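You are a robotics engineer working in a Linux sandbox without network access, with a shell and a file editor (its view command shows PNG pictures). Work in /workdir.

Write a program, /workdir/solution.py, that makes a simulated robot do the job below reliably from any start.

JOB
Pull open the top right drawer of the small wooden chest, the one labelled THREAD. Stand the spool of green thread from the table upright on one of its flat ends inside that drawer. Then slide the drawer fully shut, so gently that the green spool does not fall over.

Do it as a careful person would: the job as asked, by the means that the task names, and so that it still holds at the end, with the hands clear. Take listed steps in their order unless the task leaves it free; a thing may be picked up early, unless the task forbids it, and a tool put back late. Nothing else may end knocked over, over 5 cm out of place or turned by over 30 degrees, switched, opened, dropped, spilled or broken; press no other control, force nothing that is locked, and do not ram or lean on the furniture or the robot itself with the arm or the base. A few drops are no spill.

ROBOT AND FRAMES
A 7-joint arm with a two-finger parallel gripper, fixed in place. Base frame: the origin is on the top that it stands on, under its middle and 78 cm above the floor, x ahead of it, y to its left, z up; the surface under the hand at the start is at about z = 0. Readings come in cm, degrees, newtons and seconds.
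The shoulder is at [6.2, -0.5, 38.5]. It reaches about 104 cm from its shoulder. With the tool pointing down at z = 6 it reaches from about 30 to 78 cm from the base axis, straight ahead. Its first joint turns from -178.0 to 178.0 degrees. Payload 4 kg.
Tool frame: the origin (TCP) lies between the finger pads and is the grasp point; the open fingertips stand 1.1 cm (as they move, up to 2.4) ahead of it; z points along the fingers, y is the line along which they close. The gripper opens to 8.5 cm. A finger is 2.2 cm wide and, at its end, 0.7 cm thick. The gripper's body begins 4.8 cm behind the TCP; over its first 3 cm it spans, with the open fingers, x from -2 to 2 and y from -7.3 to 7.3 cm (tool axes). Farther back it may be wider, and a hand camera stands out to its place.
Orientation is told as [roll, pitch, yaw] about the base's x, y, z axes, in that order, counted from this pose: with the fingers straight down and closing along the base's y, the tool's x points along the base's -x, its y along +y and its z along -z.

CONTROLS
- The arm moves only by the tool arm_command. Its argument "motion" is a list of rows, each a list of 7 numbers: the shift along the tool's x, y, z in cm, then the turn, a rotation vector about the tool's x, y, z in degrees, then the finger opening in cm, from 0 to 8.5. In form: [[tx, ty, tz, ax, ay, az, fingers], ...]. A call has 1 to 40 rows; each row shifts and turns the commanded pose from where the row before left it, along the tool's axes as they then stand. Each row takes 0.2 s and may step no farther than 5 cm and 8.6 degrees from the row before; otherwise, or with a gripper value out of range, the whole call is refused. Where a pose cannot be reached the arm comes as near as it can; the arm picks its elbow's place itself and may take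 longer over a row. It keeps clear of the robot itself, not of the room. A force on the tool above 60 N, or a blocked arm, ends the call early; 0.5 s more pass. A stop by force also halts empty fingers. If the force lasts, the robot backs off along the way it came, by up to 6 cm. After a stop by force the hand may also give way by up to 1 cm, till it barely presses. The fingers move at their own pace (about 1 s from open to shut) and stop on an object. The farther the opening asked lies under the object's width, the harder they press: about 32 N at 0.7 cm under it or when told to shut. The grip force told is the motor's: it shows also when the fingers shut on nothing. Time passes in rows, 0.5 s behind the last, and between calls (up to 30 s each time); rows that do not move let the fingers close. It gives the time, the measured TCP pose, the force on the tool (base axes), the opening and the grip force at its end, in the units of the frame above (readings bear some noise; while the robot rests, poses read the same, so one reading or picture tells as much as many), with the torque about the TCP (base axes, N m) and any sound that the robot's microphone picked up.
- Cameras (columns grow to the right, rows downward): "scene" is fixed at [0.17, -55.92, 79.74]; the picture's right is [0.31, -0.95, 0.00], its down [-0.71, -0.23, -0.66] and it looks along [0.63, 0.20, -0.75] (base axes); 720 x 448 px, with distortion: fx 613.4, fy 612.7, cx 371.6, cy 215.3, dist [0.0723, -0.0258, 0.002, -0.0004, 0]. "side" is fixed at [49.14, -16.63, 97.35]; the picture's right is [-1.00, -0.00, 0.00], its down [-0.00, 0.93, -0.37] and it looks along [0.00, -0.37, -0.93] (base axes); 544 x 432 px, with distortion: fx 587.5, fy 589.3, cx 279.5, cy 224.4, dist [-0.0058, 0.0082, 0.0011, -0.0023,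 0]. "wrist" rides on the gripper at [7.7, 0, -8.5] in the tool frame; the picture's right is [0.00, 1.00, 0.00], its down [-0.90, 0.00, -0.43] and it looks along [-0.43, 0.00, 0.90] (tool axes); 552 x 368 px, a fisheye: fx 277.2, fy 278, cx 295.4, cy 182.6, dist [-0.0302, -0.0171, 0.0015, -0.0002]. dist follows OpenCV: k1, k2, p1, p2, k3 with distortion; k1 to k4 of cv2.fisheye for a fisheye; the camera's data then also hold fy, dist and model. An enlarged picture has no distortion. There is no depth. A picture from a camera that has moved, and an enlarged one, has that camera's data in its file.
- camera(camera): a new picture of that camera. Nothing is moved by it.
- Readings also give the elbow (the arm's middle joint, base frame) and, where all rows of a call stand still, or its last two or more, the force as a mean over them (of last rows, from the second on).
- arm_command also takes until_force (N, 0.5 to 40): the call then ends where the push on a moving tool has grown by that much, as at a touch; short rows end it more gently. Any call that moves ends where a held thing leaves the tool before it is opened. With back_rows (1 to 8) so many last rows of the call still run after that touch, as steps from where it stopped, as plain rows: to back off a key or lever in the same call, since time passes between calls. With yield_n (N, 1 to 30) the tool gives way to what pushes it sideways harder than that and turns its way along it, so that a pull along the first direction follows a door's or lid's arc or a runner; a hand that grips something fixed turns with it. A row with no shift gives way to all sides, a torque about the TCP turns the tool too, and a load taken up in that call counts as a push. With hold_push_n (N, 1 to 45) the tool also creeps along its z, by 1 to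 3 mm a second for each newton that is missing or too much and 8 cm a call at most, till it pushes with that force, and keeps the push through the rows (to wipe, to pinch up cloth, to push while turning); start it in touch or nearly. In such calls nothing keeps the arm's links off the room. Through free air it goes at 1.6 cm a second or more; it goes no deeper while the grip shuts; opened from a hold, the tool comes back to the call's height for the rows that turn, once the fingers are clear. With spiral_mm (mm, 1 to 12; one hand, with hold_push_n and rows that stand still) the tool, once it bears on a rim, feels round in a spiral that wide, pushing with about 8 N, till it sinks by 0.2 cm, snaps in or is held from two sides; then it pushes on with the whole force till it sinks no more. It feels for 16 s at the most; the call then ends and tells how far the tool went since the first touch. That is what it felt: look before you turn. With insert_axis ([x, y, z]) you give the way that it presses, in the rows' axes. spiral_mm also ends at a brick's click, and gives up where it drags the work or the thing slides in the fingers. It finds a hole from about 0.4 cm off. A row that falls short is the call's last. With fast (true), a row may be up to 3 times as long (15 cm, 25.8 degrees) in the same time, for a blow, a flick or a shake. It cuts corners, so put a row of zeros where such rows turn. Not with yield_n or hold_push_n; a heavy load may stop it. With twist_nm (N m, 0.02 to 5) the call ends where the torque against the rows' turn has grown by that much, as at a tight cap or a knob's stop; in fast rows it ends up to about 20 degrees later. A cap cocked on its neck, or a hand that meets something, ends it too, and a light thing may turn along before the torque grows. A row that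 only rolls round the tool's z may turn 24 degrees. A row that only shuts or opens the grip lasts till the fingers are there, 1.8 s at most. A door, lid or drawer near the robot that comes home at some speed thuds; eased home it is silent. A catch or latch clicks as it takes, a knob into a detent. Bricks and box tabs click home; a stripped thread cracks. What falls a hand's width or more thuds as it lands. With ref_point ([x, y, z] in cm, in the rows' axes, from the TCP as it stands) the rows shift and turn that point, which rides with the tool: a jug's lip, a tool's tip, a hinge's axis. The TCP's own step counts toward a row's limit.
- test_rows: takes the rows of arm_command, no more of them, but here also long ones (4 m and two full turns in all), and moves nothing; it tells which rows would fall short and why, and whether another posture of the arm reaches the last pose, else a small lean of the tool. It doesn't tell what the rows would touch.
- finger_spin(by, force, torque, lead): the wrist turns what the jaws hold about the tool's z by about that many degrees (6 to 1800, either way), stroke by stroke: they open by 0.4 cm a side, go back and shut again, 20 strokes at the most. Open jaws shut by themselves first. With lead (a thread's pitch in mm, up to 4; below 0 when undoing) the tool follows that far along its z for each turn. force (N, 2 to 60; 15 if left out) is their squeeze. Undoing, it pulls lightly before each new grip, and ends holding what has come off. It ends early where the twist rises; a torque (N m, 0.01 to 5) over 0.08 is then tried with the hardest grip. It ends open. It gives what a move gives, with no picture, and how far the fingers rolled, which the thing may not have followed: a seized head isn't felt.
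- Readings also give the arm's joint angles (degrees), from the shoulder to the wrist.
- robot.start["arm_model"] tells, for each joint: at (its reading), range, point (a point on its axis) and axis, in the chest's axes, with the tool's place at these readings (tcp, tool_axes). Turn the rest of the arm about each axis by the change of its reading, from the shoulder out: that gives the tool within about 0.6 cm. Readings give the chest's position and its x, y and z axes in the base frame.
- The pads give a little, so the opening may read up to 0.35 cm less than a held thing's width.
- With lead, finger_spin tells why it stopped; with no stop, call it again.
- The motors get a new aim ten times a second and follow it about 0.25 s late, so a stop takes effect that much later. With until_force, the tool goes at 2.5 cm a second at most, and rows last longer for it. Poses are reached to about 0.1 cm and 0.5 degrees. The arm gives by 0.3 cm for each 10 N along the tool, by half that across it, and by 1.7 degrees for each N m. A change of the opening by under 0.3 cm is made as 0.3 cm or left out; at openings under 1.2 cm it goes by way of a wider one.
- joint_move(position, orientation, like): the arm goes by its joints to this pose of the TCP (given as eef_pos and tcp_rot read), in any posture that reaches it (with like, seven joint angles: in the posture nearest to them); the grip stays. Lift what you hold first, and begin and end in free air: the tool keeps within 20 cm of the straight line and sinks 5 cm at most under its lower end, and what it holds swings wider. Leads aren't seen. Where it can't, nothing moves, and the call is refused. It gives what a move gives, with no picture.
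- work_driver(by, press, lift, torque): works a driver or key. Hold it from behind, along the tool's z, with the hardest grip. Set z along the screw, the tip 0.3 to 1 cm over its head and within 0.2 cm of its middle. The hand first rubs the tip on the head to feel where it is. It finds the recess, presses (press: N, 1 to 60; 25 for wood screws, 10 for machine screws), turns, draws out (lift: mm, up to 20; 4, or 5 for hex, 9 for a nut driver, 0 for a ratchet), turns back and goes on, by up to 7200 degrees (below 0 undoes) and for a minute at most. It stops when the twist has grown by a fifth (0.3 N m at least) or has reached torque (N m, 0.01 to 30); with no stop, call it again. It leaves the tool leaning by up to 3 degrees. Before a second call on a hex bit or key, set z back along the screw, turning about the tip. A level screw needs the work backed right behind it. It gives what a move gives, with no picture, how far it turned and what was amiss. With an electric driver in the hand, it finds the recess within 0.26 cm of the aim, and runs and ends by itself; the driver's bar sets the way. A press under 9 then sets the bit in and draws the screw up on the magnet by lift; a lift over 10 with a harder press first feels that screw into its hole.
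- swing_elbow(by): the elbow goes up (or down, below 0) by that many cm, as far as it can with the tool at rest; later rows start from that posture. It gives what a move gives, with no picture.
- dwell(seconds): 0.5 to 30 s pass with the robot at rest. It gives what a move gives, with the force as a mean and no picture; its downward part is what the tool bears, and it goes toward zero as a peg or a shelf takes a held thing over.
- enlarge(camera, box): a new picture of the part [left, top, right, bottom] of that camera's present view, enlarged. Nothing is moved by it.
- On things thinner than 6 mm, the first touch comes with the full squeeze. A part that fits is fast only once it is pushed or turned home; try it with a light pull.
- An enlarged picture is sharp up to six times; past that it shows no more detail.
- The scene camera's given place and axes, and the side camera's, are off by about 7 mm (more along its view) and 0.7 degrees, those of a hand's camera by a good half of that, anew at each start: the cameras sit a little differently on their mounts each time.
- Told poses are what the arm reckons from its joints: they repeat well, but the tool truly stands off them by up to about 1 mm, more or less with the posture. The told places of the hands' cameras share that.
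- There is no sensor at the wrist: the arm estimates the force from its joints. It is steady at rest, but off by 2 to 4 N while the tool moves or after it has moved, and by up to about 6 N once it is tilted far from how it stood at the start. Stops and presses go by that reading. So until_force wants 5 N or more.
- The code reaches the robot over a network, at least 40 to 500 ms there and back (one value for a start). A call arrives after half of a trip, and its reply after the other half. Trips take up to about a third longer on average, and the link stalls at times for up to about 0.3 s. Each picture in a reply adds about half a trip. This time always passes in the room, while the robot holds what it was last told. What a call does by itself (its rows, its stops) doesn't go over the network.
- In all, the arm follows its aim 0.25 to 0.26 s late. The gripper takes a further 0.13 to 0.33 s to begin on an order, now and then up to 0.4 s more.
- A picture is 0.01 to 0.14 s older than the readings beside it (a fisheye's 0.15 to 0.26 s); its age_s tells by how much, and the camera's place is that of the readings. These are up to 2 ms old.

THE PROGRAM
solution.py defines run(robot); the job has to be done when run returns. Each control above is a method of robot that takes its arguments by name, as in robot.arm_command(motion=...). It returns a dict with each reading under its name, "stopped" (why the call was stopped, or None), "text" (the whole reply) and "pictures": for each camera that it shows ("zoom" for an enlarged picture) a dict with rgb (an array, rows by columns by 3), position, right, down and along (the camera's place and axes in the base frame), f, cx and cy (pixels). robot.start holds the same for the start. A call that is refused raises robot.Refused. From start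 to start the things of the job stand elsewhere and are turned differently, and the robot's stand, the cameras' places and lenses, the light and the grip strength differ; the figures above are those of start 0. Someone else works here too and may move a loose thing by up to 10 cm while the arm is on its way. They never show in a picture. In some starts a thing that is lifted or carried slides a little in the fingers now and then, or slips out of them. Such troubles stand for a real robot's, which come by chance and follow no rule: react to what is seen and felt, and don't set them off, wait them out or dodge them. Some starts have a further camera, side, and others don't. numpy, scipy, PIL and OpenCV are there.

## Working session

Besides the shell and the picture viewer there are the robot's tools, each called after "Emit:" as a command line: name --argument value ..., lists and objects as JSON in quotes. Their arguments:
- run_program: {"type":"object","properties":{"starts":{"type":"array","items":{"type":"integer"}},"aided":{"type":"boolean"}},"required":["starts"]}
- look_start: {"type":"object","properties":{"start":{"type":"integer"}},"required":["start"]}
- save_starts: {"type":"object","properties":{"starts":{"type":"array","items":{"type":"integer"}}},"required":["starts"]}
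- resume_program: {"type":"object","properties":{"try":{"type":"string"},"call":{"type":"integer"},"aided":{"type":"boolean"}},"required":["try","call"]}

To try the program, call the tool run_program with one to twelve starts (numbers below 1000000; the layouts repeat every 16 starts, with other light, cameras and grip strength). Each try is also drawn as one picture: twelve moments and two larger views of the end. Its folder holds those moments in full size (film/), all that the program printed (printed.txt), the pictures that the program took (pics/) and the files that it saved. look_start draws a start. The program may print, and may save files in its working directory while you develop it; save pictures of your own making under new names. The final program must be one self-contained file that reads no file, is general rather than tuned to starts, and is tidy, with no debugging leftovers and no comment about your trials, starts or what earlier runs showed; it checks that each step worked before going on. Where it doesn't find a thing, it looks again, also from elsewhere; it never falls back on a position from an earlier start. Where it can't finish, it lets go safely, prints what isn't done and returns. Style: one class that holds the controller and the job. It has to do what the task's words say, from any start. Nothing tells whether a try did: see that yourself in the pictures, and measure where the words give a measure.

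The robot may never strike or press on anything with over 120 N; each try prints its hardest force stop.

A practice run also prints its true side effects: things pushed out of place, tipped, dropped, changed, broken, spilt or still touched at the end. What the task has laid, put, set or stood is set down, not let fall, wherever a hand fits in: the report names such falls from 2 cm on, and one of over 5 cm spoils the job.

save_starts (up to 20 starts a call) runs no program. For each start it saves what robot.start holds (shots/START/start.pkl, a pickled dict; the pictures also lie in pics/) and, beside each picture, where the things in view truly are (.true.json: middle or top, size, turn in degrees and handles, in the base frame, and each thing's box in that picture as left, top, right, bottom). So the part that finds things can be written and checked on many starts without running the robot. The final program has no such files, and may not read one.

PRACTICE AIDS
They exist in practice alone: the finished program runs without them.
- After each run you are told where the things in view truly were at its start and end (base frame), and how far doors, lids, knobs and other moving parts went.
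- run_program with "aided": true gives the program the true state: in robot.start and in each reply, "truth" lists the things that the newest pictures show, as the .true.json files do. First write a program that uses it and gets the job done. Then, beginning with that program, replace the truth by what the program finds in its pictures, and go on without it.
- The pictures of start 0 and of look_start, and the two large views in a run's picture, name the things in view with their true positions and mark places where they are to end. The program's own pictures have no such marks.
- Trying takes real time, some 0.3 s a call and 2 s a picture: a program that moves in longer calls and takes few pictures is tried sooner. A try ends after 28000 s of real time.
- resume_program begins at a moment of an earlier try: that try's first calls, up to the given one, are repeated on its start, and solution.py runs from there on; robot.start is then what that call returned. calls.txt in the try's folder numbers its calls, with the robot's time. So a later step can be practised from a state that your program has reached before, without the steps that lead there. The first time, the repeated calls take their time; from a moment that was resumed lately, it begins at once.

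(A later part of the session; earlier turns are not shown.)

View /workdir/view/side0.jpg

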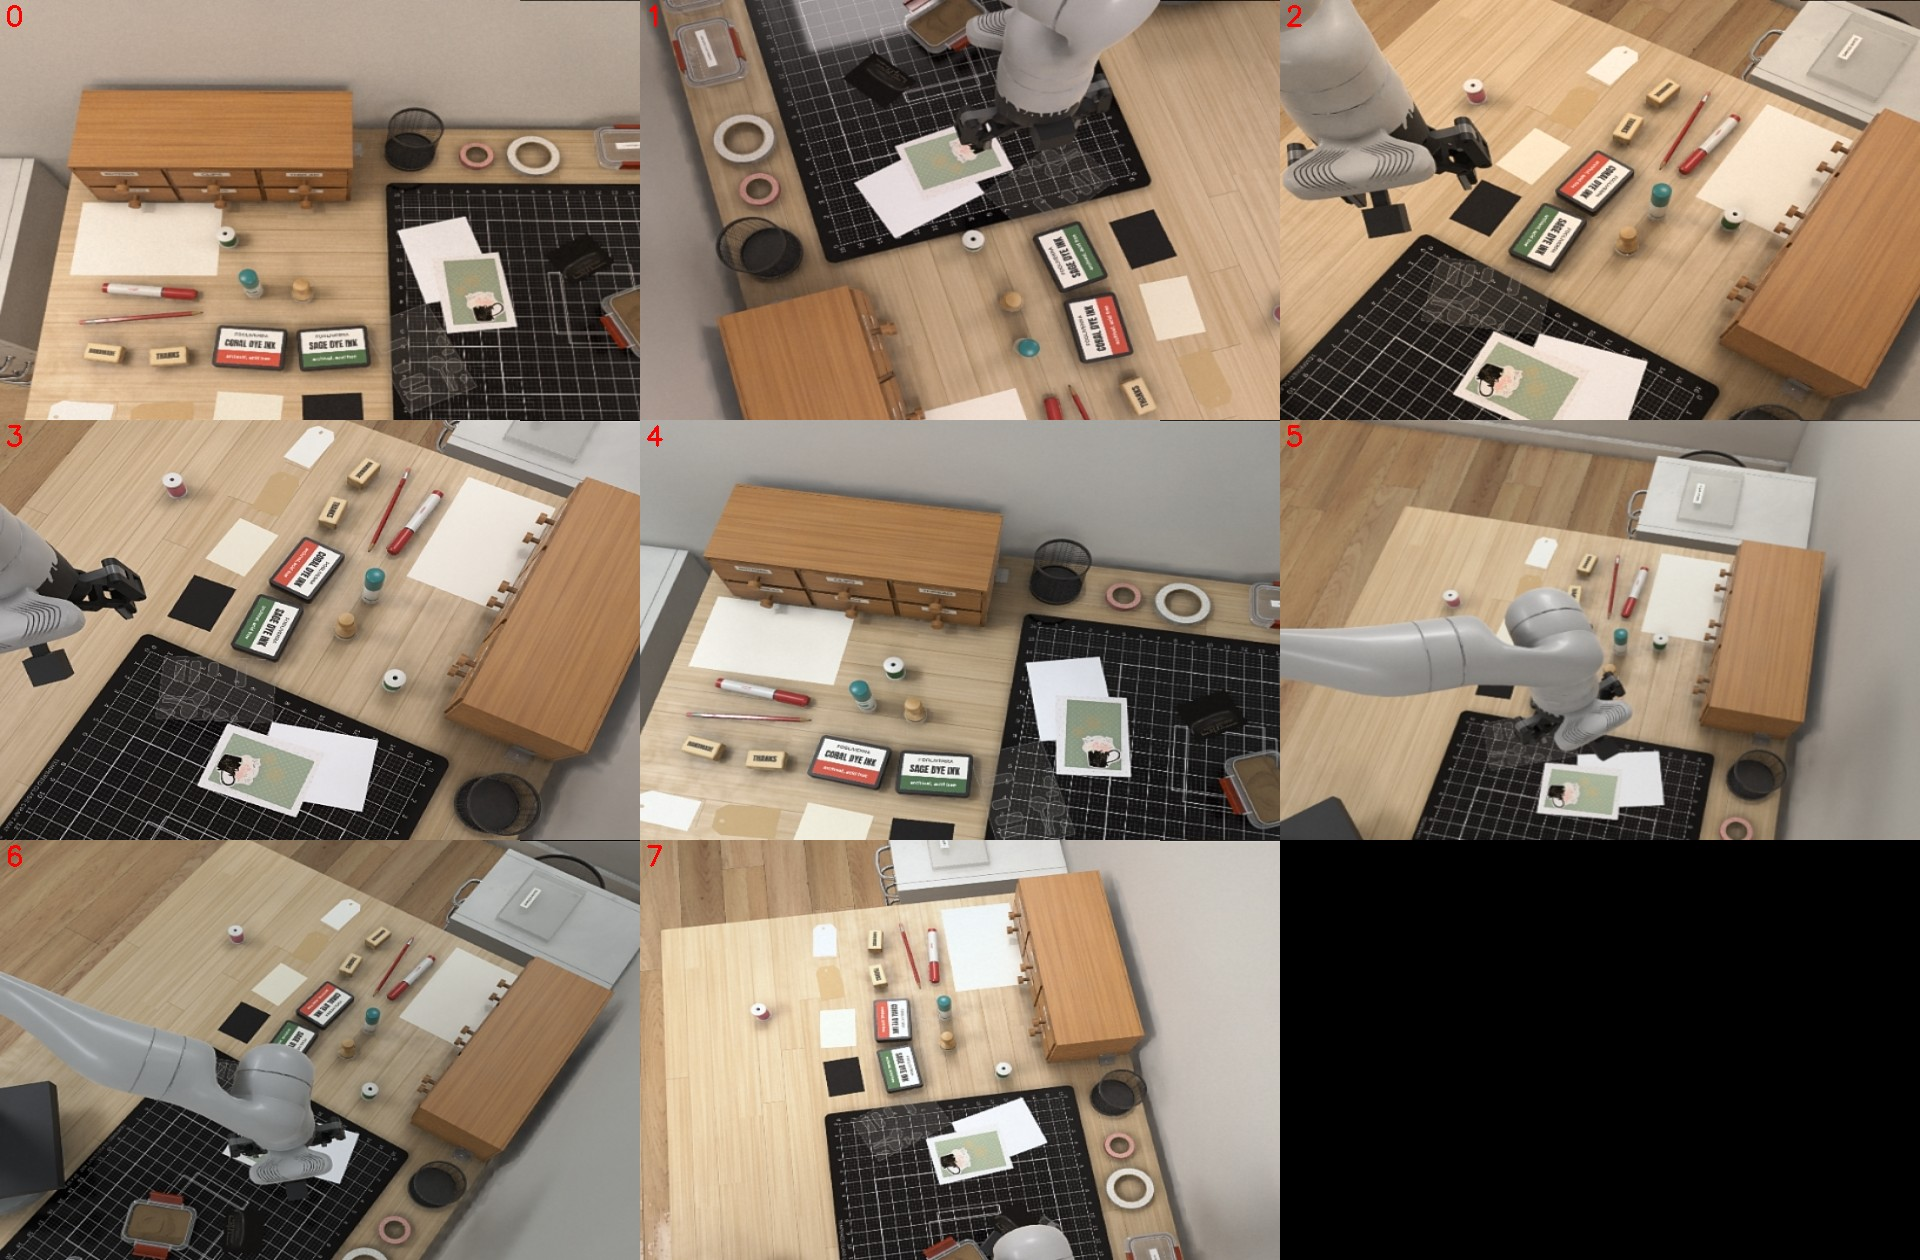

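```bash
cd /workdir; cat > summ.py <<'E'
import pickle, json, sys, glob, os, numpy as np
np.set_printoptions(precision=1,suppress=True)
for s in sorted(int(os.path.basename(d)) for d in glob.glob('shots/*')):
    st=pickle.load(open(f'shots/{s}/start.pkl','rb'))
    th={}
    for c in st['pictures']:
        for t in json.load(open(f'shots/{s}/pics/000_{c}.true.json'))['things']:
            k=(t['name'],tuple(t.get('centre',[])))
            th.setdefault(k,{}).update(t)
    d=[t for (n,c),t in th.items() if n=='thread drawer' and 'handles' in t][0]
    h=np.array(d['handles'][0]); a=np.array(d['axis']); a/=np.linalg.norm(a); r=np.array([-a[1],a[0],0]) # r: to the viewer's right when facing chest
    loc=lambda p: np.array([(np.array(p)-h)@r,(np.array(p)-h)@a,p[2]])
    print(s, 'tcp',st['eef_pos'], list(st['pictures']), 'knob',h,'ang %.0f'%np.degrees(np.arctan2(a[1],a[0])),'dist %.1f'%np.hypot(*h[:2]),'base_loc',loc([0,0,0])[:2], d['shut_open'], d['now'])
    print('     ', [(n,str(loc(c)),t.get('tilt')) for (n,c),t in th.items() if n in('thread spool','glue stick','ink blending tool') and c], st['joint angles'])
for (n,c),t in th.items():
    if n in('glue stick','ink blending tool','pen pot'): print(t)
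E
python3 summ.py
```

```text
0 tcp [59.22, -1.63, 26.03] ['scene', 'wrist', 'side'] knob [ 52.7 -57.2   9.7] ang 90 dist 77.8 base_loc [52.7 57.2] [0.0, 10.5] 0.0
      [('thread spool', '[-11.6   6.    2.2]', 0), ('thread spool', '[-12.3  49.2   2.2]', 0)] [23.9, 43.3, 46.9, 82.1, -32.5, 68.7, -152.9]
1 tcp [34.27, -35.19, 24.77] ['scene', 'wrist', 'side'] knob [ 52.7 -57.2   9.7] ang 90 dist 77.8 base_loc [52.7 57.2] [0.0, 10.5] 0.0
      [('thread spool', '[10.1 13.7  2.2]', 0)] [-48.3, 29.1, 4.4, 99.2, -2.7, 51.8, -126.1]
2 tcp [11.01, -43.26, 33.24] ['scene', 'wrist', 'side'] knob [  0.4 -74.1   9.7] ang 45 dist 74.1 base_loc [52.7 52.1] [0.0, 10.5] 0.0
      [('thread spool', '[-11.2   5.9   2.2]', 0), ('ink blending tool', '[-0.4 15.6  3.4]', 0)] [-79.0, 21.0, 6.3, 94.7, -2.5, 64.4, -93.9]
3 tcp [11.42, -44.0, 31.38] ['scene', 'wrist', 'side'] knob [  0.4 -81.2   9.7] ang 45 dist 81.2 base_loc [57.7 57.1] [0.0, 10.5] 0.0
      [('thread spool', '[4.7 6.2 2.2]', 0)] [-77.3, 23.2, 8.3, 95.1, -3.7, 62.0, -93.3]
4 tcp [59.04, -4.46, 26.19] ['scene', 'wrist', 'side'] knob [ 47.7 -52.2   9.7] ang 90 dist 70.7 base_loc [47.7 52.2] [0.0, 10.5] 0.0
      [('thread spool', '[-4.6  8.8  2.2]', 0), ('thread spool', '[-12.3  49.2   2.2]', 0), ('glue stick', '[-7.3 15.2  4.9]', 0)] [21.8, 43.9, 49.1, 82.1, -34.0, 69.5, -148.8]
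5 tcp [-1.68, -49.06, 32.8] ['scene', 'wrist', 'side'] knob [  0.4 -74.1   9.7] ang 45 dist 74.1 base_loc [52.7 52.1] [0.0, 10.5] 0.0
      [('thread spool', '[-10.1   8.3   2.2]', 0), ('ink blending tool', '[-0.4 15.6  3.4]', 0), ('glue stick', '[-7.4 15.1  4.9]', 0)] [-96.5, 28.9, 4.1, 82.7, -2.1, 68.5, -79.2]
6 tcp [-11.72, -49.8, 28.03] ['scene', 'wrist', 'side'] knob [  0.4 -74.1   9.7] ang 45 dist 74.1 base_loc [52.7 52.1] [0.0, 10.5] 0.0
      [('thread spool', '[5.4 7.2 2.2]', 0)] [-106.9, 35.6, 4.8, 80.3, -3.1, 64.1, -67.8]
7 tcp [-22.97, -41.04, 25.83] ['scene', 'wrist', 'side'] knob [  0.4 -81.2   9.7] ang 45 dist 81.2 base_loc [57.7 57.1] [0.0, 10.5] 0.0
      [('thread spool', '[7.7 6.6 2.2]', 0)] [-122.3, 33.9, 4.8, 88.1, -3.0, 58.1, -52.1]
8 tcp [2.72, -48.81, 30.12] ['scene', 'wrist', 'side'] knob [ 52.7 -57.2   9.7] ang 90 dist 77.8 base_loc [52.7 57.2] [0.0, 10.5] 0.0
      [('thread spool', '[8.8 8.6 2.2]', 0)] [-90.9, 29.6, 4.8, 86.9, -2.6, 63.7, -83.8]
9 tcp [4.46, -45.99, 32.51] ['scene', 'wrist', 'side'] knob [ 52.7 -57.2   9.7] ang 90 dist 77.8 base_loc [52.7 57.2] [0.0, 10.5] 0.0
      [('thread spool', '[10.7  4.5  2.2]', 0)] [-89.6, 24.5, 3.5, 90.5, -1.6, 65.0, -86.5]
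10 tcp [14.33, -47.69, 30.59] ['scene', 'wrist', 'side'] knob [ 47.7 -52.2   9.7] ang 90 dist 70.7 base_loc [47.7 52.2] [0.0, 10.5] 0.0
      [('thread spool', '[6.9 7.9 2.2]', 0)] [-74.1, 28.7, 9.6, 87.8, -5.3, 64.0, -95.3]
11 tcp [-7.68, -52.99, 25.35] ['scene', 'wrist', 'side'] knob [  3.9 -77.7   9.7] ang 45 dist 77.8 base_loc [57.7 52.2] [0.0, 10.5] 0.0
      [('thread spool', '[ 9.1 10.1  2.2]', 0)] [-94.6, 40.2, 17.9, 78.4, -12.8, 63.4, -65.8]
12 tcp [1.67, -47.61, 31.32] ['scene', 'wrist', 'side'] knob [  3.9 -77.7   9.7] ang 45 dist 77.8 base_loc [57.7 52.2] [0.0, 10.5] 0.0
      [('thread spool', '[9.8 2.4 2.2]', 0)] [-92.5, 27.4, 4.3, 88.2, -2.2, 64.5, -82.7]
13 tcp [18.66, -43.17, 28.33] ['scene', 'wrist', 'side'] knob [ 47.7 -52.2   9.7] ang 90 dist 70.7 base_loc [47.7 52.2] [0.0, 10.5] 0.0
      [('thread spool', '[-4.3 10.8  2.2]', 0)] [-73.4, 26.1, 0.7, 96.6, -0.3, 57.3, -105.8]
14 tcp [22.03, -44.07, 32.04] ['scene', 'wrist', 'side'] knob [ 47.7 -52.2   9.7] ang 90 dist 70.7 base_loc [47.7 52.2] [0.0, 10.5] 0.0
      [('thread spool', '[3.  9.7 2.2]', 0)] [-67.0, 25.8, 4.6, 89.3, -2.2, 64.9, -107.9]
15 tcp [45.21, 15.68, 30.14] ['scene', 'wrist', 'side'] knob [52.2 42.7  9.7] ang 180 dist 67.4 base_loc [42.7 52.2] [0.0, 10.5] 0.0
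      [('thread spool', '[-9.8 10.5  2.2]', 0)] [-8.5, 28.2, -44.0, 99.0, 21.9, 61.7, 137.3]
{'name': 'pen pot', 'centre': [64.5, 26.5, 4.9], 'size': [8.0, 8.0, 9.8], 'yaw': -90.0, 'tilt': 0, 'foot_top_z': [0.0, 9.8], 'box': [396, 210, 425, 254]}
```

```bash
cd /workdir; python3 - <<'E'
import pickle, numpy as np
from scipy.spatial.transform import Rotation as Ro
np.set_printoptions(precision=3,suppress=True,linewidth=200)
R0=np.diag([-1.,1,-1])
for s in range(16):
    st=pickle.load(open(f'shots/{s}/start.pkl','rb'))
    R=Ro.from_euler('xyz',st['tcp_rot'],degrees=True).as_matrix()@R0
    w=st['pictures']['wrist']
    print(s,R.T@(w['position']-np.array(st['eef_pos'])),R.T@w['along'],R.T@w['right'],w['f'],w['cx'],w['cy'],w['rgb'].shape,w['model'],w['dist'], st['pictures']['scene']['f'],st['pictures']['scene']['model'])
E
cat > solution.py <<'E'
import numpy as np, pickle
from scipy.spatial.transform import Rotation as Ro
R0=np.diag([-1.,1,-1])
np.set_printoptions(precision=2,suppress=True,linewidth=200)
class J:
    def __init__(s,robot):
        s.r=robot; s.last=robot.start; s.grip=8.5; s.n=0
        d=[t for t in robot.start['truth'] if t['name']=='thread drawer'][0]
        s.h=np.array(d['handles'][0]); a=np.array(d['axis'],float); a/=np.linalg.norm(a)
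        s.C=np.column_stack([[a[1],-a[0],0],a,[0,0,1]]); s.o=np.array([s.h[0],s.h[1],0])
    def W(s,p): return s.o+s.C@np.array(p,float)
    def pose(s): return np.array(s.last['eef_pos']),Ro.from_euler('xyz',s.last['tcp_rot'],degrees=True).as_matrix()@R0
    def ori(s,tilt,az=90):
        t,a=np.radians([tilt,az]); b=np.array([np.cos(a),np.sin(a),0])
        z=-np.sin(t)*b-np.array([0,0,np.cos(t)]); x=-np.cos(t)*b+np.array([0,0,np.sin(t)])
        return s.C@np.column_stack([x,np.cross(z,x),z])
    def rows(s,p,R,step=3,ast=8,grip=None):
        p0,Rc=s.pose(); rv=Ro.from_matrix(Rc.T@R).as_rotvec()
        n=int(max(1,np.ceil(np.linalg.norm(p-p0)/step),np.ceil(np.degrees(np.linalg.norm(rv))/ast)))
        out=[]
        if grip is not None: s.grip=grip
        for i in range(n):
            out.append([*(Rc.T@(p-p0)/n),*np.degrees(rv/n),s.grip]); Rc=Rc@Ro.from_rotvec(rv/n).as_matrix()
        return [[float(v) for v in r] for r in out]
    def cmd(s,rows,**k):
        s.last=s.r.arm_command(motion=rows,**k); print('--',k,s.last['text'].replace('\n',' | ')[:700], list(s.last.get('pictures',{})))
    def go(s,p,R,step=3,grip=None,**k):
        s.cmd(s.rows(p,R,step,grip=grip),**k); q,Q=s.pose(); print('   err',q-p,np.degrees(Ro.from_matrix(Q@R.T).as_rotvec()))
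    def pic(s,c='wrist'):
        r=s.r.camera(camera=c); s.save(r); return r
    def save(s,r):
        s.n+=1; pickle.dump(r,open(f'r{s.n:02d}.pkl','wb'))
def run(robot):
    j=J(robot)
    R=j.ori(50); p=j.W([0,22,26])
    print(robot.test_rows(motion=j.rows(p,R))['text'])
    j.last=robot.joint_move(position=[float(v) for v in p],orientation=[float(v) for v in Ro.from_matrix(R@R0).as_euler('xyz',degrees=True)],like=[-50,40,0,80,0,40,0]); print(j.last['text'])
    j.pic()
    j.go(j.W([5,18,18]),j.ori(75)); j.pic(); j.save(robot.enlarge(camera='wrist',box=[138,40,414,224]))
    j.go(j.W([0,8,18]),j.ori(45)); j.pic(); j.save(robot.enlarge(camera='wrist',box=[138,40,414,224]))
    j.go(j.W([0,4,13.7]),j.ori(45),grip=4.5); j.pic(); j.save(robot.enlarge(camera='wrist',box=[200,120,400,300]))
    j.go(j.W([0,1.5,11.2]),j.ori(45),step=0.7); j.pic(); j.save(robot.enlarge(camera='wrist',box=[200,120,400,300]))
    j.grip=0; j.cmd([[0,0,0,0,0,0,0]]*2,yield_n=5); j.pic(); j.pic('scene'); j.pic('side')
    for k in range(4):
        p,R=j.pose(); j.go(p+j.C[:,1]*(1 if k==0 else 3),R,step=0.5,yield_n=8)
    j.pic(); j.pic('scene')
    j.grip=4.5; j.cmd([[0,0,0,0,0,0,4.5]]*2)
    p,R=j.pose(); j.go(p-R[:,2]*5,R,step=1)
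    j.go(j.W([0,8,22]),j.ori(25),grip=8.5); j.pic(); j.save(robot.enlarge(camera='wrist',box=[138,40,414,224]))
    j.go(j.W([-10,14,22]),j.ori(45,135)); j.pic(); j.save(robot.enlarge(camera='wrist',box=[138,40,414,224]));j.pic('scene'); j.pic('side')
E
```

```text
0 [ 7.7   0.02 -8.5 ] [-0.429 -0.003  0.903] [0.    1.    0.003] 277.2 295.4 182.6 (368, 552, 3) fisheye [-0.03  -0.017  0.002 -0.   ] 613.4 radial
1 [ 7.695  0.02  -8.487] [-0.429  0.001  0.903] [ 0.002  1.    -0.   ] 277.2 295.4 182.6 (368, 552, 3) fisheye [-0.03  -0.017  0.002 -0.   ] 613.4 radial
2 [ 7.7   -0.021 -8.45 ] [-0.431  0.001  0.902] [-0.     1.    -0.001] 277.2 295.4 182.6 (368, 552, 3) fisheye [-0.03  -0.017  0.002 -0.   ] 613.4 radial
3 [ 7.64  0.01 -8.47] [-0.43   0.     0.903] [0.001 1.    0.   ] 277.2 295.4 182.6 (368, 552, 3) fisheye [-0.03  -0.017  0.002 -0.   ] 613.4 radial
4 [ 7.7   0.   -8.41] [-0.43  -0.001  0.903] [-0.002  1.     0.   ] 277.2 295.4 182.6 (368, 552, 3) fisheye [-0.03  -0.017  0.002 -0.   ] 613.4 radial
5 [ 7.71  0.01 -8.46] [-0.432 -0.001  0.902] [-0.001  1.     0.001] 277.2 295.4 182.6 (368, 552, 3) fisheye [-0.03  -0.017  0.002 -0.   ] 613.4 radial
6 [ 7.69  -0.055 -8.46 ] [-0.429 -0.001  0.903] [0.001 1.    0.001] 277.2 295.4 182.6 (368, 552, 3) fisheye [-0.03  -0.017  0.002 -0.   ] 613.4 radial
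7 [ 7.645 -0.04  -8.477] [-0.43  -0.     0.903] [0.002 1.    0.001] 277.2 295.4 182.6 (368, 552, 3) fisheye [-0.03  -0.017  0.002 -0.   ] 613.4 radial
8 [ 7.71  -0.059 -8.46 ] [-0.43  -0.     0.903] [0.002 1.    0.001] 277.2 295.4 182.6 (368, 552, 3) fisheye [-0.03  -0.017  0.002 -0.   ] 613.4 radial
9 [ 7.73   0.007 -8.48 ] [-0.432 -0.001  0.902] [-0.002  1.     0.001] 277.2 295.4 182.6 (368, 552, 3) fisheye [-0.03  -0.017  0.002 -0.   ] 613.4 radial
10 [ 7.651  0.023 -8.467] [-0.429 -0.     0.903] [-0.  1.  0.] 277.2 295.4 182.6 (368, 552, 3) fisheye [-0.03  -0.017  0.002 -0.   ] 613.4 radial
11 [ 7.62 -0.03 -8.47] [-0.429 -0.     0.903] [0. 1. 0.] 277.2 295.4 182.6 (368, 552, 3) fisheye [-0.03  -0.017  0.002 -0.   ] 613.4 radial
12 [ 7.62  0.02 -8.44] [-0.43   0.     0.903] [-0.     1.    -0.001] 277.2 295.4 182.6 (368, 552, 3) fisheye [-0.03  -0.017  0.002 -0.   ] 613.4 radial
13 [ 7.69  0.04 -8.47] [-0.429 -0.001  0.903] [-0.001  1.     0.001] 277.2 295.4 182.6 (368, 552, 3) fisheye [-0.03  -0.017  0.002 -0.   ] 613.4 radial
14 [ 7.64   0.025 -8.49 ] [-0.432 -0.002  0.902] [-0.002  1.     0.002] 277.2 295.4 182.6 (368, 552, 3) fisheye [-0.03  -0.017  0.002 -0.   ] 613.4 radial
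15 [ 7.63  0.04 -8.45] [-0.431 -0.002  0.902] [-0.002  1.     0.001] 277.2 295.4 182.6 (368, 552, 3) fisheye [-0.03  -0.017  0.002 -0.   ] 613.4 radial
```

Emit:
run_program --starts '[1]' --aided true

```text
start 1: the program ran to its end; ended at 29 s after 35 calls; force stops 0; side effects: none; picture: runs/003_start1/film.png
truly, at the start (base frame, cm): thread drawer middle [52.7, -64.6, 9.1], slid to 0.0 (shut 0.0, open 10.5); thread spool middle [42.6, -43.5, 2.2], turned 124.0 degrees; puffball stamp middle [33.2, -33.3, 0.8], turned 180.0 degrees; small word stamp middle [32.5, -31.5, 0.8], turned 180.0 degrees; clear stamp sheet middle [36.7, -30.8, 0.6], turned -156.0 degrees; second dandelion stamp middle [33.8, -28.0, 0.8], turned 180.0 degrees; wish stamp middle [40.1, -32.6, 0.8], turned 180.0 degrees; big dandelion stamp middle [31.9, -27.9, 0.8], turned 180.0 degrees; flower mug sticker middle [26.8, -39.2, 0.8], turned 180.0 degrees; love stamp middle [37.7, -26.8, 0.8], turned 180.0 degrees; floral paper panel middle [28.3, -41.9, 0.7], its own corners [[32.4, -34.7, 0.6], [22.5, -35.9, 0.6], [24.1, -49.2, 0.7], [34.0, -48.0, 0.7]], 100% lying open; green dandelion panel middle [28.1, -42.1, 0.7], its own corners [[31.5, -36.1, 0.7], [23.8, -36.7, 0.7], [24.7, -48.1, 0.7], [32.4, -47.5, 0.7]], 100% lying open; thank you stamp middle [36.9, -25.0, 0.8], turned 180.0 degrees; sage ink lid middle [48.5, -32.0, 1.3], turned -175.0 degrees; white card layer middle [31.9, -47.9, 0.6], its own corners [[35.2, -39.7, 0.7], [24.8, -42.6, 0.6], [28.5, -56.1, 0.6], [38.9, -53.2, 0.6]], 100% lying open; sage ink pad middle [48.5, -32.0, 0.8], turned -175.0 degrees
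truly, at the end (base frame, cm): thread drawer middle [52.7, -54.7, 9.1], slid to 9.86 (shut 0.0, open 10.5); thread spool middle [42.6, -43.5, 2.2], turned 124.0 degrees; thread drawer top [52.7, -56.6, 7.7], turned 180.0 degrees; ink blending tool middle [53.0, -41.5, 3.4], turned 180.0 degrees; thread spool middle [52.7, -59.1, 9.9], turned 180.0 degrees; wish stamp middle [40.1, -32.6, 0.8], turned 180.0 degrees; sage ink lid middle [48.5, -32.0, 1.3], turned -175.0 degrees; white card layer middle [31.9, -47.9, 0.6], its own corners [[35.2, -39.7, 0.7], [24.8, -42.6, 0.6], [28.5, -56.1, 0.6], [38.9, -53.2, 0.6]], 100% lying open; glue stick middle [60.0, -42.0, 4.9], turned 180.0 degrees; sage ink pad middle [48.5, -32.0, 0.8], turned -175.0 degrees; puffball stamp middle [33.2, -33.3, 0.8], turned 180.0 degrees; clear stamp sheet middle [36.7, -30.8, 0.6], turned -156.0 degrees; floral paper panel middle [28.3, -41.9, 0.7], its own corners [[32.4, -34.7, 0.6], [22.5, -35.9, 0.6], [24.1, -49.2, 0.7], [34.0, -48.0, 0.7]], 100% lying open; green dandelion panel middle [28.1, -42.1, 0.7], its own corners [[31.5, -36.1, 0.7], [23.8, -36.7, 0.7], [24.7, -48.1, 0.7], [32.4, -47.5, 0.7]], 100% lying open; small word stamp middle [32.5, -31.5, 0.8], turned 180.0 degrees; flower mug sticker middle [26.8, -39.2, 0.8], turned 180.0 degrees
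truly, parts that move: thread drawer slides from 0 (shut) to 105 (open) mm: 0 at the start, 0 to 98.6 on the way, 98.6 at the end; clips drawer slides from 0 (shut) to 105 (open) mm: 0 at the start, 0 to 0 on the way, 0 at the end; peg jaw turns from 0 (shut) to 9 (open) degrees: -0 at the start, -0 to -0 on the way, -0 at the end; peg jaw turns from 0 (shut) to 9 (open) degrees: -0 at the start, -0 to -0 on the way, -0 at the end; spare drawer slides from 0 (shut) to 105 (open) mm: 0 at the start, 0 to 0 on the way, 0 at the end; peg jaw turns from 0 (shut) to 9 (open) degrees: -0 at the start, -0 to -0 on the way, -0 at the end; peg jaw turns from 0 (shut) to 9 (open) degrees: -0 at the start, -0 to -0 on the way, -0 at the end; tags drawer slides from 0 (shut) to 105 (open) mm: 0 at the start, 0 to 0 on the way, 0 at the end
 []
   err [-0.02  0.01  0.01] [-0.  -0.  -0.1]
-- {'yield_n': 8} time: 19.4 | eef_pos: [52.65, -45.79, 11.27] | tcp_rot: [-0.4, 45.2, 89.7] | force: [-0.5, -3.4, 1.3] | wrist_torque: [0.11, -0.33, 0.04] | gripper_width: 1.81 | finger_force: 32.6 | joint angles: [0.7, 69.5, 49.9, 91.1, -11.3, 13.7, -64.1] | elbow: [45.61, -0.29, 52.71] | joints allow a turn about the tool's z of: [160.0, -310.0] | chest position: [-0.0, 0.0, 38.47] | chest axes: [[1.0, 0.0, 0.0], [0.0, 1.0, 0.0], [0.0, 0.0, 1.0]] []
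   err [ 0.01 -0.03 -0.01] [-0.   -0.07  0.07]
-- {} time: 21.2 | eef_pos: [52.65, -45.79, 11.27] | tcp_rot: [-0.3, 45.1, 89.7] | force: [-0.4, -0.7, 0.9] | mean force: [-0.51, -0.96, 1.19] | wrist_torque: [0.13, -0.2, -0.1] | gripper_width: 4.52 | finger_force: 0.0 | joint angles: [0.6, 69.5, 49.9, 91.1, -11.3, 13.8, -64.1] | elbow: [45.6, -0.3, 52.79] | joints allow a turn about the tool's z of: [160.0, -310.0] | chest position: [-0.0, 0.0, 38.47] | chest axes: [[1.0, 0.0, 0.0], [0.0, 1.0, 0.0], [0.0, 0.0, 1.0]] []
-- {} time: 23.0 | eef_pos: [52.59, -42.24, 14.77] | tcp_rot: [-0.3, 45.2, 89.8] | force: [-1.1, -0.6, 0.1] | wrist_torque: [0.24, -0.23, -0.19] | gripper_width: 4.52 | finger_force: 0.0 | joint angles: [6.2, 65.3, 52.4, 95.2, -10.9, 16.3, -64.4] | elbow: [44.3, 3.42, 55.6] | joints allow a turn about the tool's z of: [160.0, -300.0] | chest position: [-0.0, 0.0, 38.47] | chest axes: [[1.0, 0.0, 0.0], [0.0, 1.0, 0.0], [0.0, 0.0, 1.0]] []
   err [-0.05  0.01 -0.03] [-0.1  0.   0.1]
-- {} time: 25.1 | eef_pos: [52.83, -49.2, 21.92] | tcp_rot: [-0.1, 24.6, 90.0] | force: [-1.4, -0.1, 2.3] | wrist_torque: [0.08, -0.18, -0.06] | gripper_width: 8.51 | finger_force: 0.2 | joint angles: [-21.4, 52.5, 34.1, 71.3, -11.1, 45.1, -43.4] | elbow: [37.11, -12.81, 63.79] | joints allow a turn about the tool's z of: [160.0, -260.0] | chest position: [-0.0, 0.0, 38.47] | chest axes: [[1.0, 0.0, 0.0], [0.0, 1.0, 0.0], [0.0, 0.0, 1.0]] []
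   err [ 0.13  0.   -0.08] [ 0.4  -0.09  0.04]
-- {} time: 28.1 | eef_pos: [42.66, -43.26, 22.07] | tcp_rot: [0.2, 45.1, 135.1] | force: [-0.9, 0.4, 1.9] | wrist_torque: [0.01, -0.11, -0.03] | gripper_width: 8.51 | finger_force: 0.1 | joint angles: [-51.7, 34.2, 1.5, 124.9, 14.7, -24.8, -8.3] | elbow: [20.21, -18.91, 73.3] | joints allow a turn about the tool's z of: [310.0, -290.0] | chest position: [-0.0, 0.0, 38.47] | chest axes: [[1.0, 0.0, 0.0], [0.0, 1.0, 0.0], [0.0, 0.0, 1.0]] []
   err [-0.04 -0.06  0.07] [-0.17  0.03 -0.04]
```

```bash
cd /workdir/runs/003_start1; ls . pics film; cut -c1-330 printed.txt | head -40; cat calls.txt | head -8 | cut -c1-200
```

```text
.:
calls.txt
film
film.png
pics
printed.txt
r01.pkl
r02.pkl
r03.pkl
r04.pkl
r05.pkl
r06.pkl
r07.pkl
r08.pkl
r09.pkl
r10.pkl
r11.pkl
r12.pkl
r13.pkl
r14.pkl
r15.pkl
r16.pkl
r17.pkl
r18.pkl
r19.pkl
r20.pkl
solution.py

film:
00_0s.png
01_6s.png
02_6s.png
03_11s.png
04_13s.png
05_19s.png
06_19s.png
07_20s.png
08_25s.png
09_28s.png
10_28s.png
11_29s.png

pics:
000_scene.json
000_scene.png
000_side.json
000_side.png
000_wrist.json
000_wrist.png
003_wrist.json
003_wrist.png
006_wrist.json
006_wrist.png
007_zoom.json
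007_zoom.png
009_wrist.json
009_wrist.png
010_zoom.json
010_zoom.png
012_wrist.json
012_wrist.png
013_zoom.json
013_zoom.png
015_wrist.json
015_wrist.png
016_zoom.json
016_zoom.png
019_wrist.json
019_wrist.png
020_scene.json
020_scene.png
021_side.json
021_side.png
027_wrist.json
027_wrist.png
028_scene.json
028_scene.png
033_wrist.json
033_wrist.png
034_zoom.json
034_zoom.png
036_wrist.json
036_wrist.png
037_zoom.json
037_zoom.png
038_scene.json
038_scene.png
039_side.json
039_side.png
every row is in reach
time: 4.0
eef_pos: [52.77, -35.18, 25.98]
tcp_rot: [-0.2, 49.9, 89.7]
force: [-1.7, -2.3, 0.8]
wrist_torque: [0.25, -0.26, -0.02]
gripper_width: 8.51
finger_force: 0.1
joint angles: [22.9, 58.1, 65.4, 99.8, -7.6, 26.9, -67.1]
elbow: [39.5, 13.19, 60.2]
chest position: [-0.0, 0.0, 38.47]
chest axes: [[1.0, 0.0, 0.0], [0.0, 1.0, 0.0], [0.0, 0.0, 1.0]]
-- {} time: 5.7 | eef_pos: [57.61, -39.24, 17.97] | tcp_rot: [0.6, 75.0, 90.8] | force: [-2.4, 1.2, -0.8] | wrist_torque: [-0.06, -0.17, 0.13] | gripper_width: 8.51 | finger_force: 0.0 | joint angles: [26.7, 95.6, 77.0, 88.6, -12.9, 25.9, -88.9] | elbow: [43.79, 17.89, 33.7] | joints allow a turn about the tool's z of: [120.0, -
   err [-0.09 -0.04 -0.03] [-0.    0.16  0.22]
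-- {} time: 7.5 | eef_pos: [52.73, -49.22, 18.17] | tcp_rot: [-0.3, 45.1, 89.7] | force: [-0.5, -0.5, 0.9] | wrist_torque: [0.16, -0.11, -0.14] | gripper_width: 8.51 | finger_force: 0.0 | joint angles: [-3.4, 62.3, 50.2, 87.6, -7.3, 19.5, -60.0] | elbow: [43.4, -2.99, 57.6] | joints allow a turn about the tool's z of: [160.0, -2
   err [ 0.03 -0.02  0.17] [-0.1  -0.21 -0.09]
-- {} time: 8.8 | eef_pos: [52.68, -53.15, 13.55] | tcp_rot: [0.4, 45.0, 90.3] | force: [0.5, 1.5, 1.2] | wrist_torque: [-0.13, -0.02, -0.35] | gripper_width: 4.52 | finger_force: 0.1 | joint angles: [-9.4, 68.0, 47.5, 82.2, -8.3, 17.3, -59.4] | elbow: [44.58, -7.11, 53.79] | joints allow a turn about the tool's z of: [160.0, -2
   err [-0.02  0.05 -0.15] [-0.    0.28  0.02]
-- {} time: 10.6 | eef_pos: [52.63, -55.68, 11.2] | tcp_rot: [-0.3, 45.1, 89.8] | force: [-1.4, 2.4, 1.4] | wrist_torque: [-0.06, -0.22, -0.06] | gripper_width: 4.52 | finger_force: 0.0 | joint angles: [-12.9, 71.1, 46.2, 78.5, -8.8, 16.1, -59.1] | elbow: [44.79, -9.7, 51.7] | joints allow a turn about the tool's z of: [160.0, -
   err [-0.07  0.02  0.  ] [-0.1  -0.21  0.01]
-- {'yield_n': 5} time: 12.7 | eef_pos: [52.65, -55.67, 11.27] | tcp_rot: [-0.3, 45.1, 89.8] | force: [-1.8, 2.8, 2.3] | mean force: [-1.87, 2.33, 1.78] | wrist_torque: [0.04, -0.08, -0.27] | gripper_width: 1.81 | finger_force: 33.2 | joint angles: [-12.9, 71.0, 46.2, 78.6, -8.8, 16.1, -59.1] | elbow: [44.79, -9.58, 51.71] | joi
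-- {'yield_n': 8} time: 14.0 | eef_pos: [52.66, -54.85, 11.28] | tcp_rot: [-0.3, 45.2, 89.8] | force: [-0.4, -3.0, 0.1] | wrist_torque: [0.0, -0.22, -0.04] | gripper_width: 1.81 | finger_force: 32.5 | joint angles: [-11.7, 70.9, 46.6, 79.9, -9.0, 15.6, -59.6] | elbow: [44.92, -8.79, 51.82] | joints allow a turn about the tool's 
   err [ 0.01 -0.18  0.01] [-0.1  0.  -0. ]
-- {'yield_n': 8} time: 15.8 | eef_pos: [52.66, -51.77, 11.27] | tcp_rot: [-0.3, 45.2, 89.8] | force: [-1.6, -4.8, 1.6] | wrist_torque: [0.32, -0.5, 0.03] | gripper_width: 1.81 | finger_force: 32.6 | joint angles: [-7.5, 70.3, 47.8, 84.2, -9.7, 14.5, -61.2] | elbow: [45.3, -5.9, 52.21] | joints allow a turn about the tool's z of
   err [ 0.    0.08 -0.01] [0. 0. 0.]
-- {'yield_n': 8} time: 17.6 | eef_pos: [52.64, -48.76, 11.28] | tcp_rot: [-0.3, 45.2, 89.7] | force: [-2.5, -5.6, 0.1] | wrist_torque: [0.15, -0.52, 0.18] | gripper_width: 1.81 | finger_force: 33.0 | joint angles: [-3.4, 69.8, 48.9, 87.8, -10.5, 14.0, -62.6] | elbow: [45.49, -3.1, 52.49] | joints allow a turn about the tool's z
   err [-0.02  0.01  0.01] [-0.  -0.  -0.1]
-- {'yield_n': 8} time: 19.4 | eef_pos: [52.65, -45.79, 11.27] | tcp_rot: [-0.4, 45.2, 89.7] | force: [-0.5, -3.4, 1.3] | wrist_torque: [0.11, -0.33, 0.04] | gripper_width: 1.81 | finger_force: 32.6 | joint angles: [0.7, 69.5, 49.9, 91.1, -11.3, 13.7, -64.1] | elbow: [45.61, -0.29, 52.71] | joints allow a turn about the tool's z
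   err [ 0.01 -0.03 -0.01] [-0.   -0.07  0.07]
-- {} time: 21.2 | eef_pos: [52.65, -45.79, 11.27] | tcp_rot: [-0.3, 45.1, 89.7] | force: [-0.4, -0.7, 0.9] | mean force: [-0.51, -0.96, 1.19] | wrist_torque: [0.13, -0.2, -0.1] | gripper_width: 4.52 | finger_force: 0.0 | joint angles: [0.6, 69.5, 49.9, 91.1, -11.3, 13.8, -64.1] | elbow: [45.6, -0.3, 52.79] | joints allow a turn
-- {} time: 23.0 | eef_pos: [52.59, -42.24, 14.77] | tcp_rot: [-0.3, 45.2, 89.8] | force: [-1.1, -0.6, 0.1] | wrist_torque: [0.24, -0.23, -0.19] | gripper_width: 4.52 | finger_force: 0.0 | joint angles: [6.2, 65.3, 52.4, 95.2, -10.9, 16.3, -64.4] | elbow: [44.3, 3.42, 55.6] | joints allow a turn about the tool's z of: [160.0, -3
   err [-0.05  0.01 -0.03] [-0.1  0.   0.1]
-- {} time: 25.1 | eef_pos: [52.83, -49.2, 21.92] | tcp_rot: [-0.1, 24.6, 90.0] | force: [-1.4, -0.1, 2.3] | wrist_torque: [0.08, -0.18, -0.06] | gripper_width: 8.51 | finger_force: 0.2 | joint angles: [-21.4, 52.5, 34.1, 71.3, -11.1, 45.1, -43.4] | elbow: [37.11, -12.81, 63.79] | joints allow a turn about the tool's z of: [160.
   err [ 0.13  0.   -0.08] [ 0.4  -0.09  0.04]
-- {} time: 28.1 | eef_pos: [42.66, -43.26, 22.07] | tcp_rot: [0.2, 45.1, 135.1] | force: [-0.9, 0.4, 1.9] | wrist_torque: [0.01, -0.11, -0.03] | gripper_width: 8.51 | finger_force: 0.1 | joint angles: [-51.7, 34.2, 1.5, 124.9, 14.7, -24.8, -8.3] | elbow: [20.21, -18.91, 73.3] | joints allow a turn about the tool's z of: [310.0,
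   err [-0.04 -0.06  0.07] [-0.17  0.03 -0.04]
1 0.1 s test_rows
2 4.0 s joint_move
3 4.1 s camera
4 5.7 s arm_command
5 5.8 s camera
6 6.0 s enlarge
7 7.5 s arm_command
8 7.6 s camera
```

View /workdir/runs/003_start1/film.png

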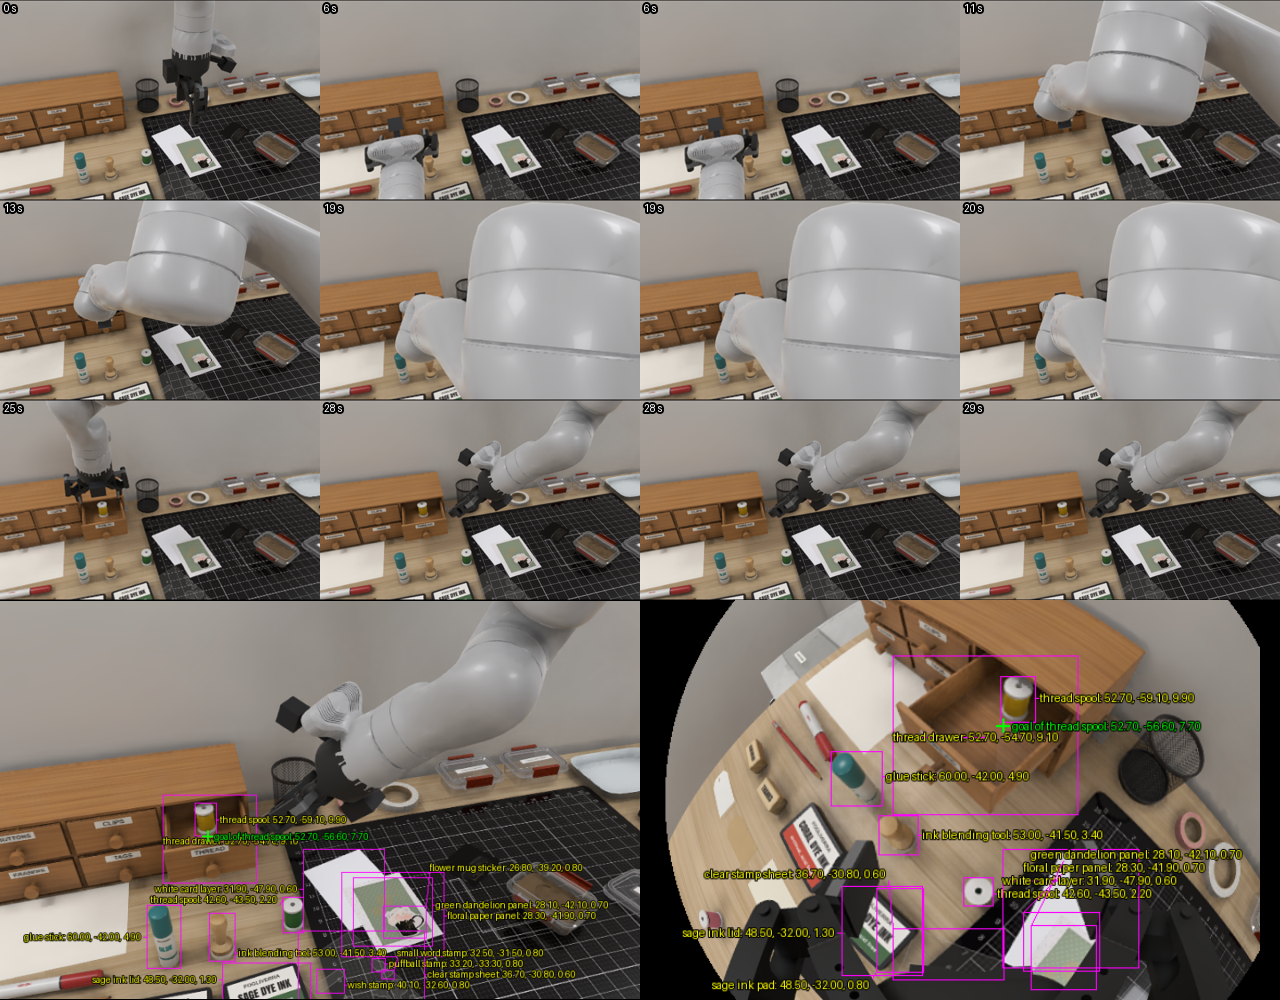

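```bash
cd /workdir/runs/003_start1/pics; cat 007_zoom.json; echo; cat > /workdir/mont.py <<'E'
import cv2, numpy as np, sys, os
def mont(files,out,cols=3,w=640,h=427):
    ims=[]
    for f in files:
        im=cv2.imread(f) if isinstance(f,str) else f
        k=min(w/im.shape[1],h/im.shape[0]); im=cv2.resize(im,None,fx=k,fy=k,interpolation=cv2.INTER_AREA if k<1 else cv2.INTER_CUBIC)
        c=np.zeros((h,w,3),np.uint8); c[:im.shape[0],:im.shape[1]]=im[:h,:w]
        if isinstance(f,str): cv2.putText(c,os.path.basename(f)[:-4],(3,16),0,0.55,(0,255,255),1)
        ims.append(c)
    while len(ims)%cols: ims.append(ims[0]*0)
    cv2.imwrite(out,np.vstack([np.hstack(ims[i:i+cols]) for i in range(0,len(ims),cols)]),[1,92])
if __name__=='__main__':
    mont(sys.argv[3:],sys.argv[1],int(sys.argv[2]))
E
python3 /workdir/mont.py /workdir/view/m.jpg 3 003_wrist.png 006_wrist.png 007_zoom.png 009_wrist.png 012_wrist.png 016_zoom.png 019_wrist.png 027_wrist.png 033_wrist.png 034_zoom.png 036_wrist.png 037_zoom.png; python3 -c "
import cv2;print(cv2.imread('007_zoom.png').shape,cv2.imread('016_zoom.png').shape)"
```

```text
{"position": [57.61, -33.0, 27.61], "right": [-1.0, -0.0058, 0.0037], "down": [-0.0066, 0.6487, -0.761], "along": [0.0019, -0.761, -0.6487], "f": 438.7, "cx": 324.7, "cy": 384.9, "age_s": 0.193}
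(552, 552, 3) (552, 552, 3)
```

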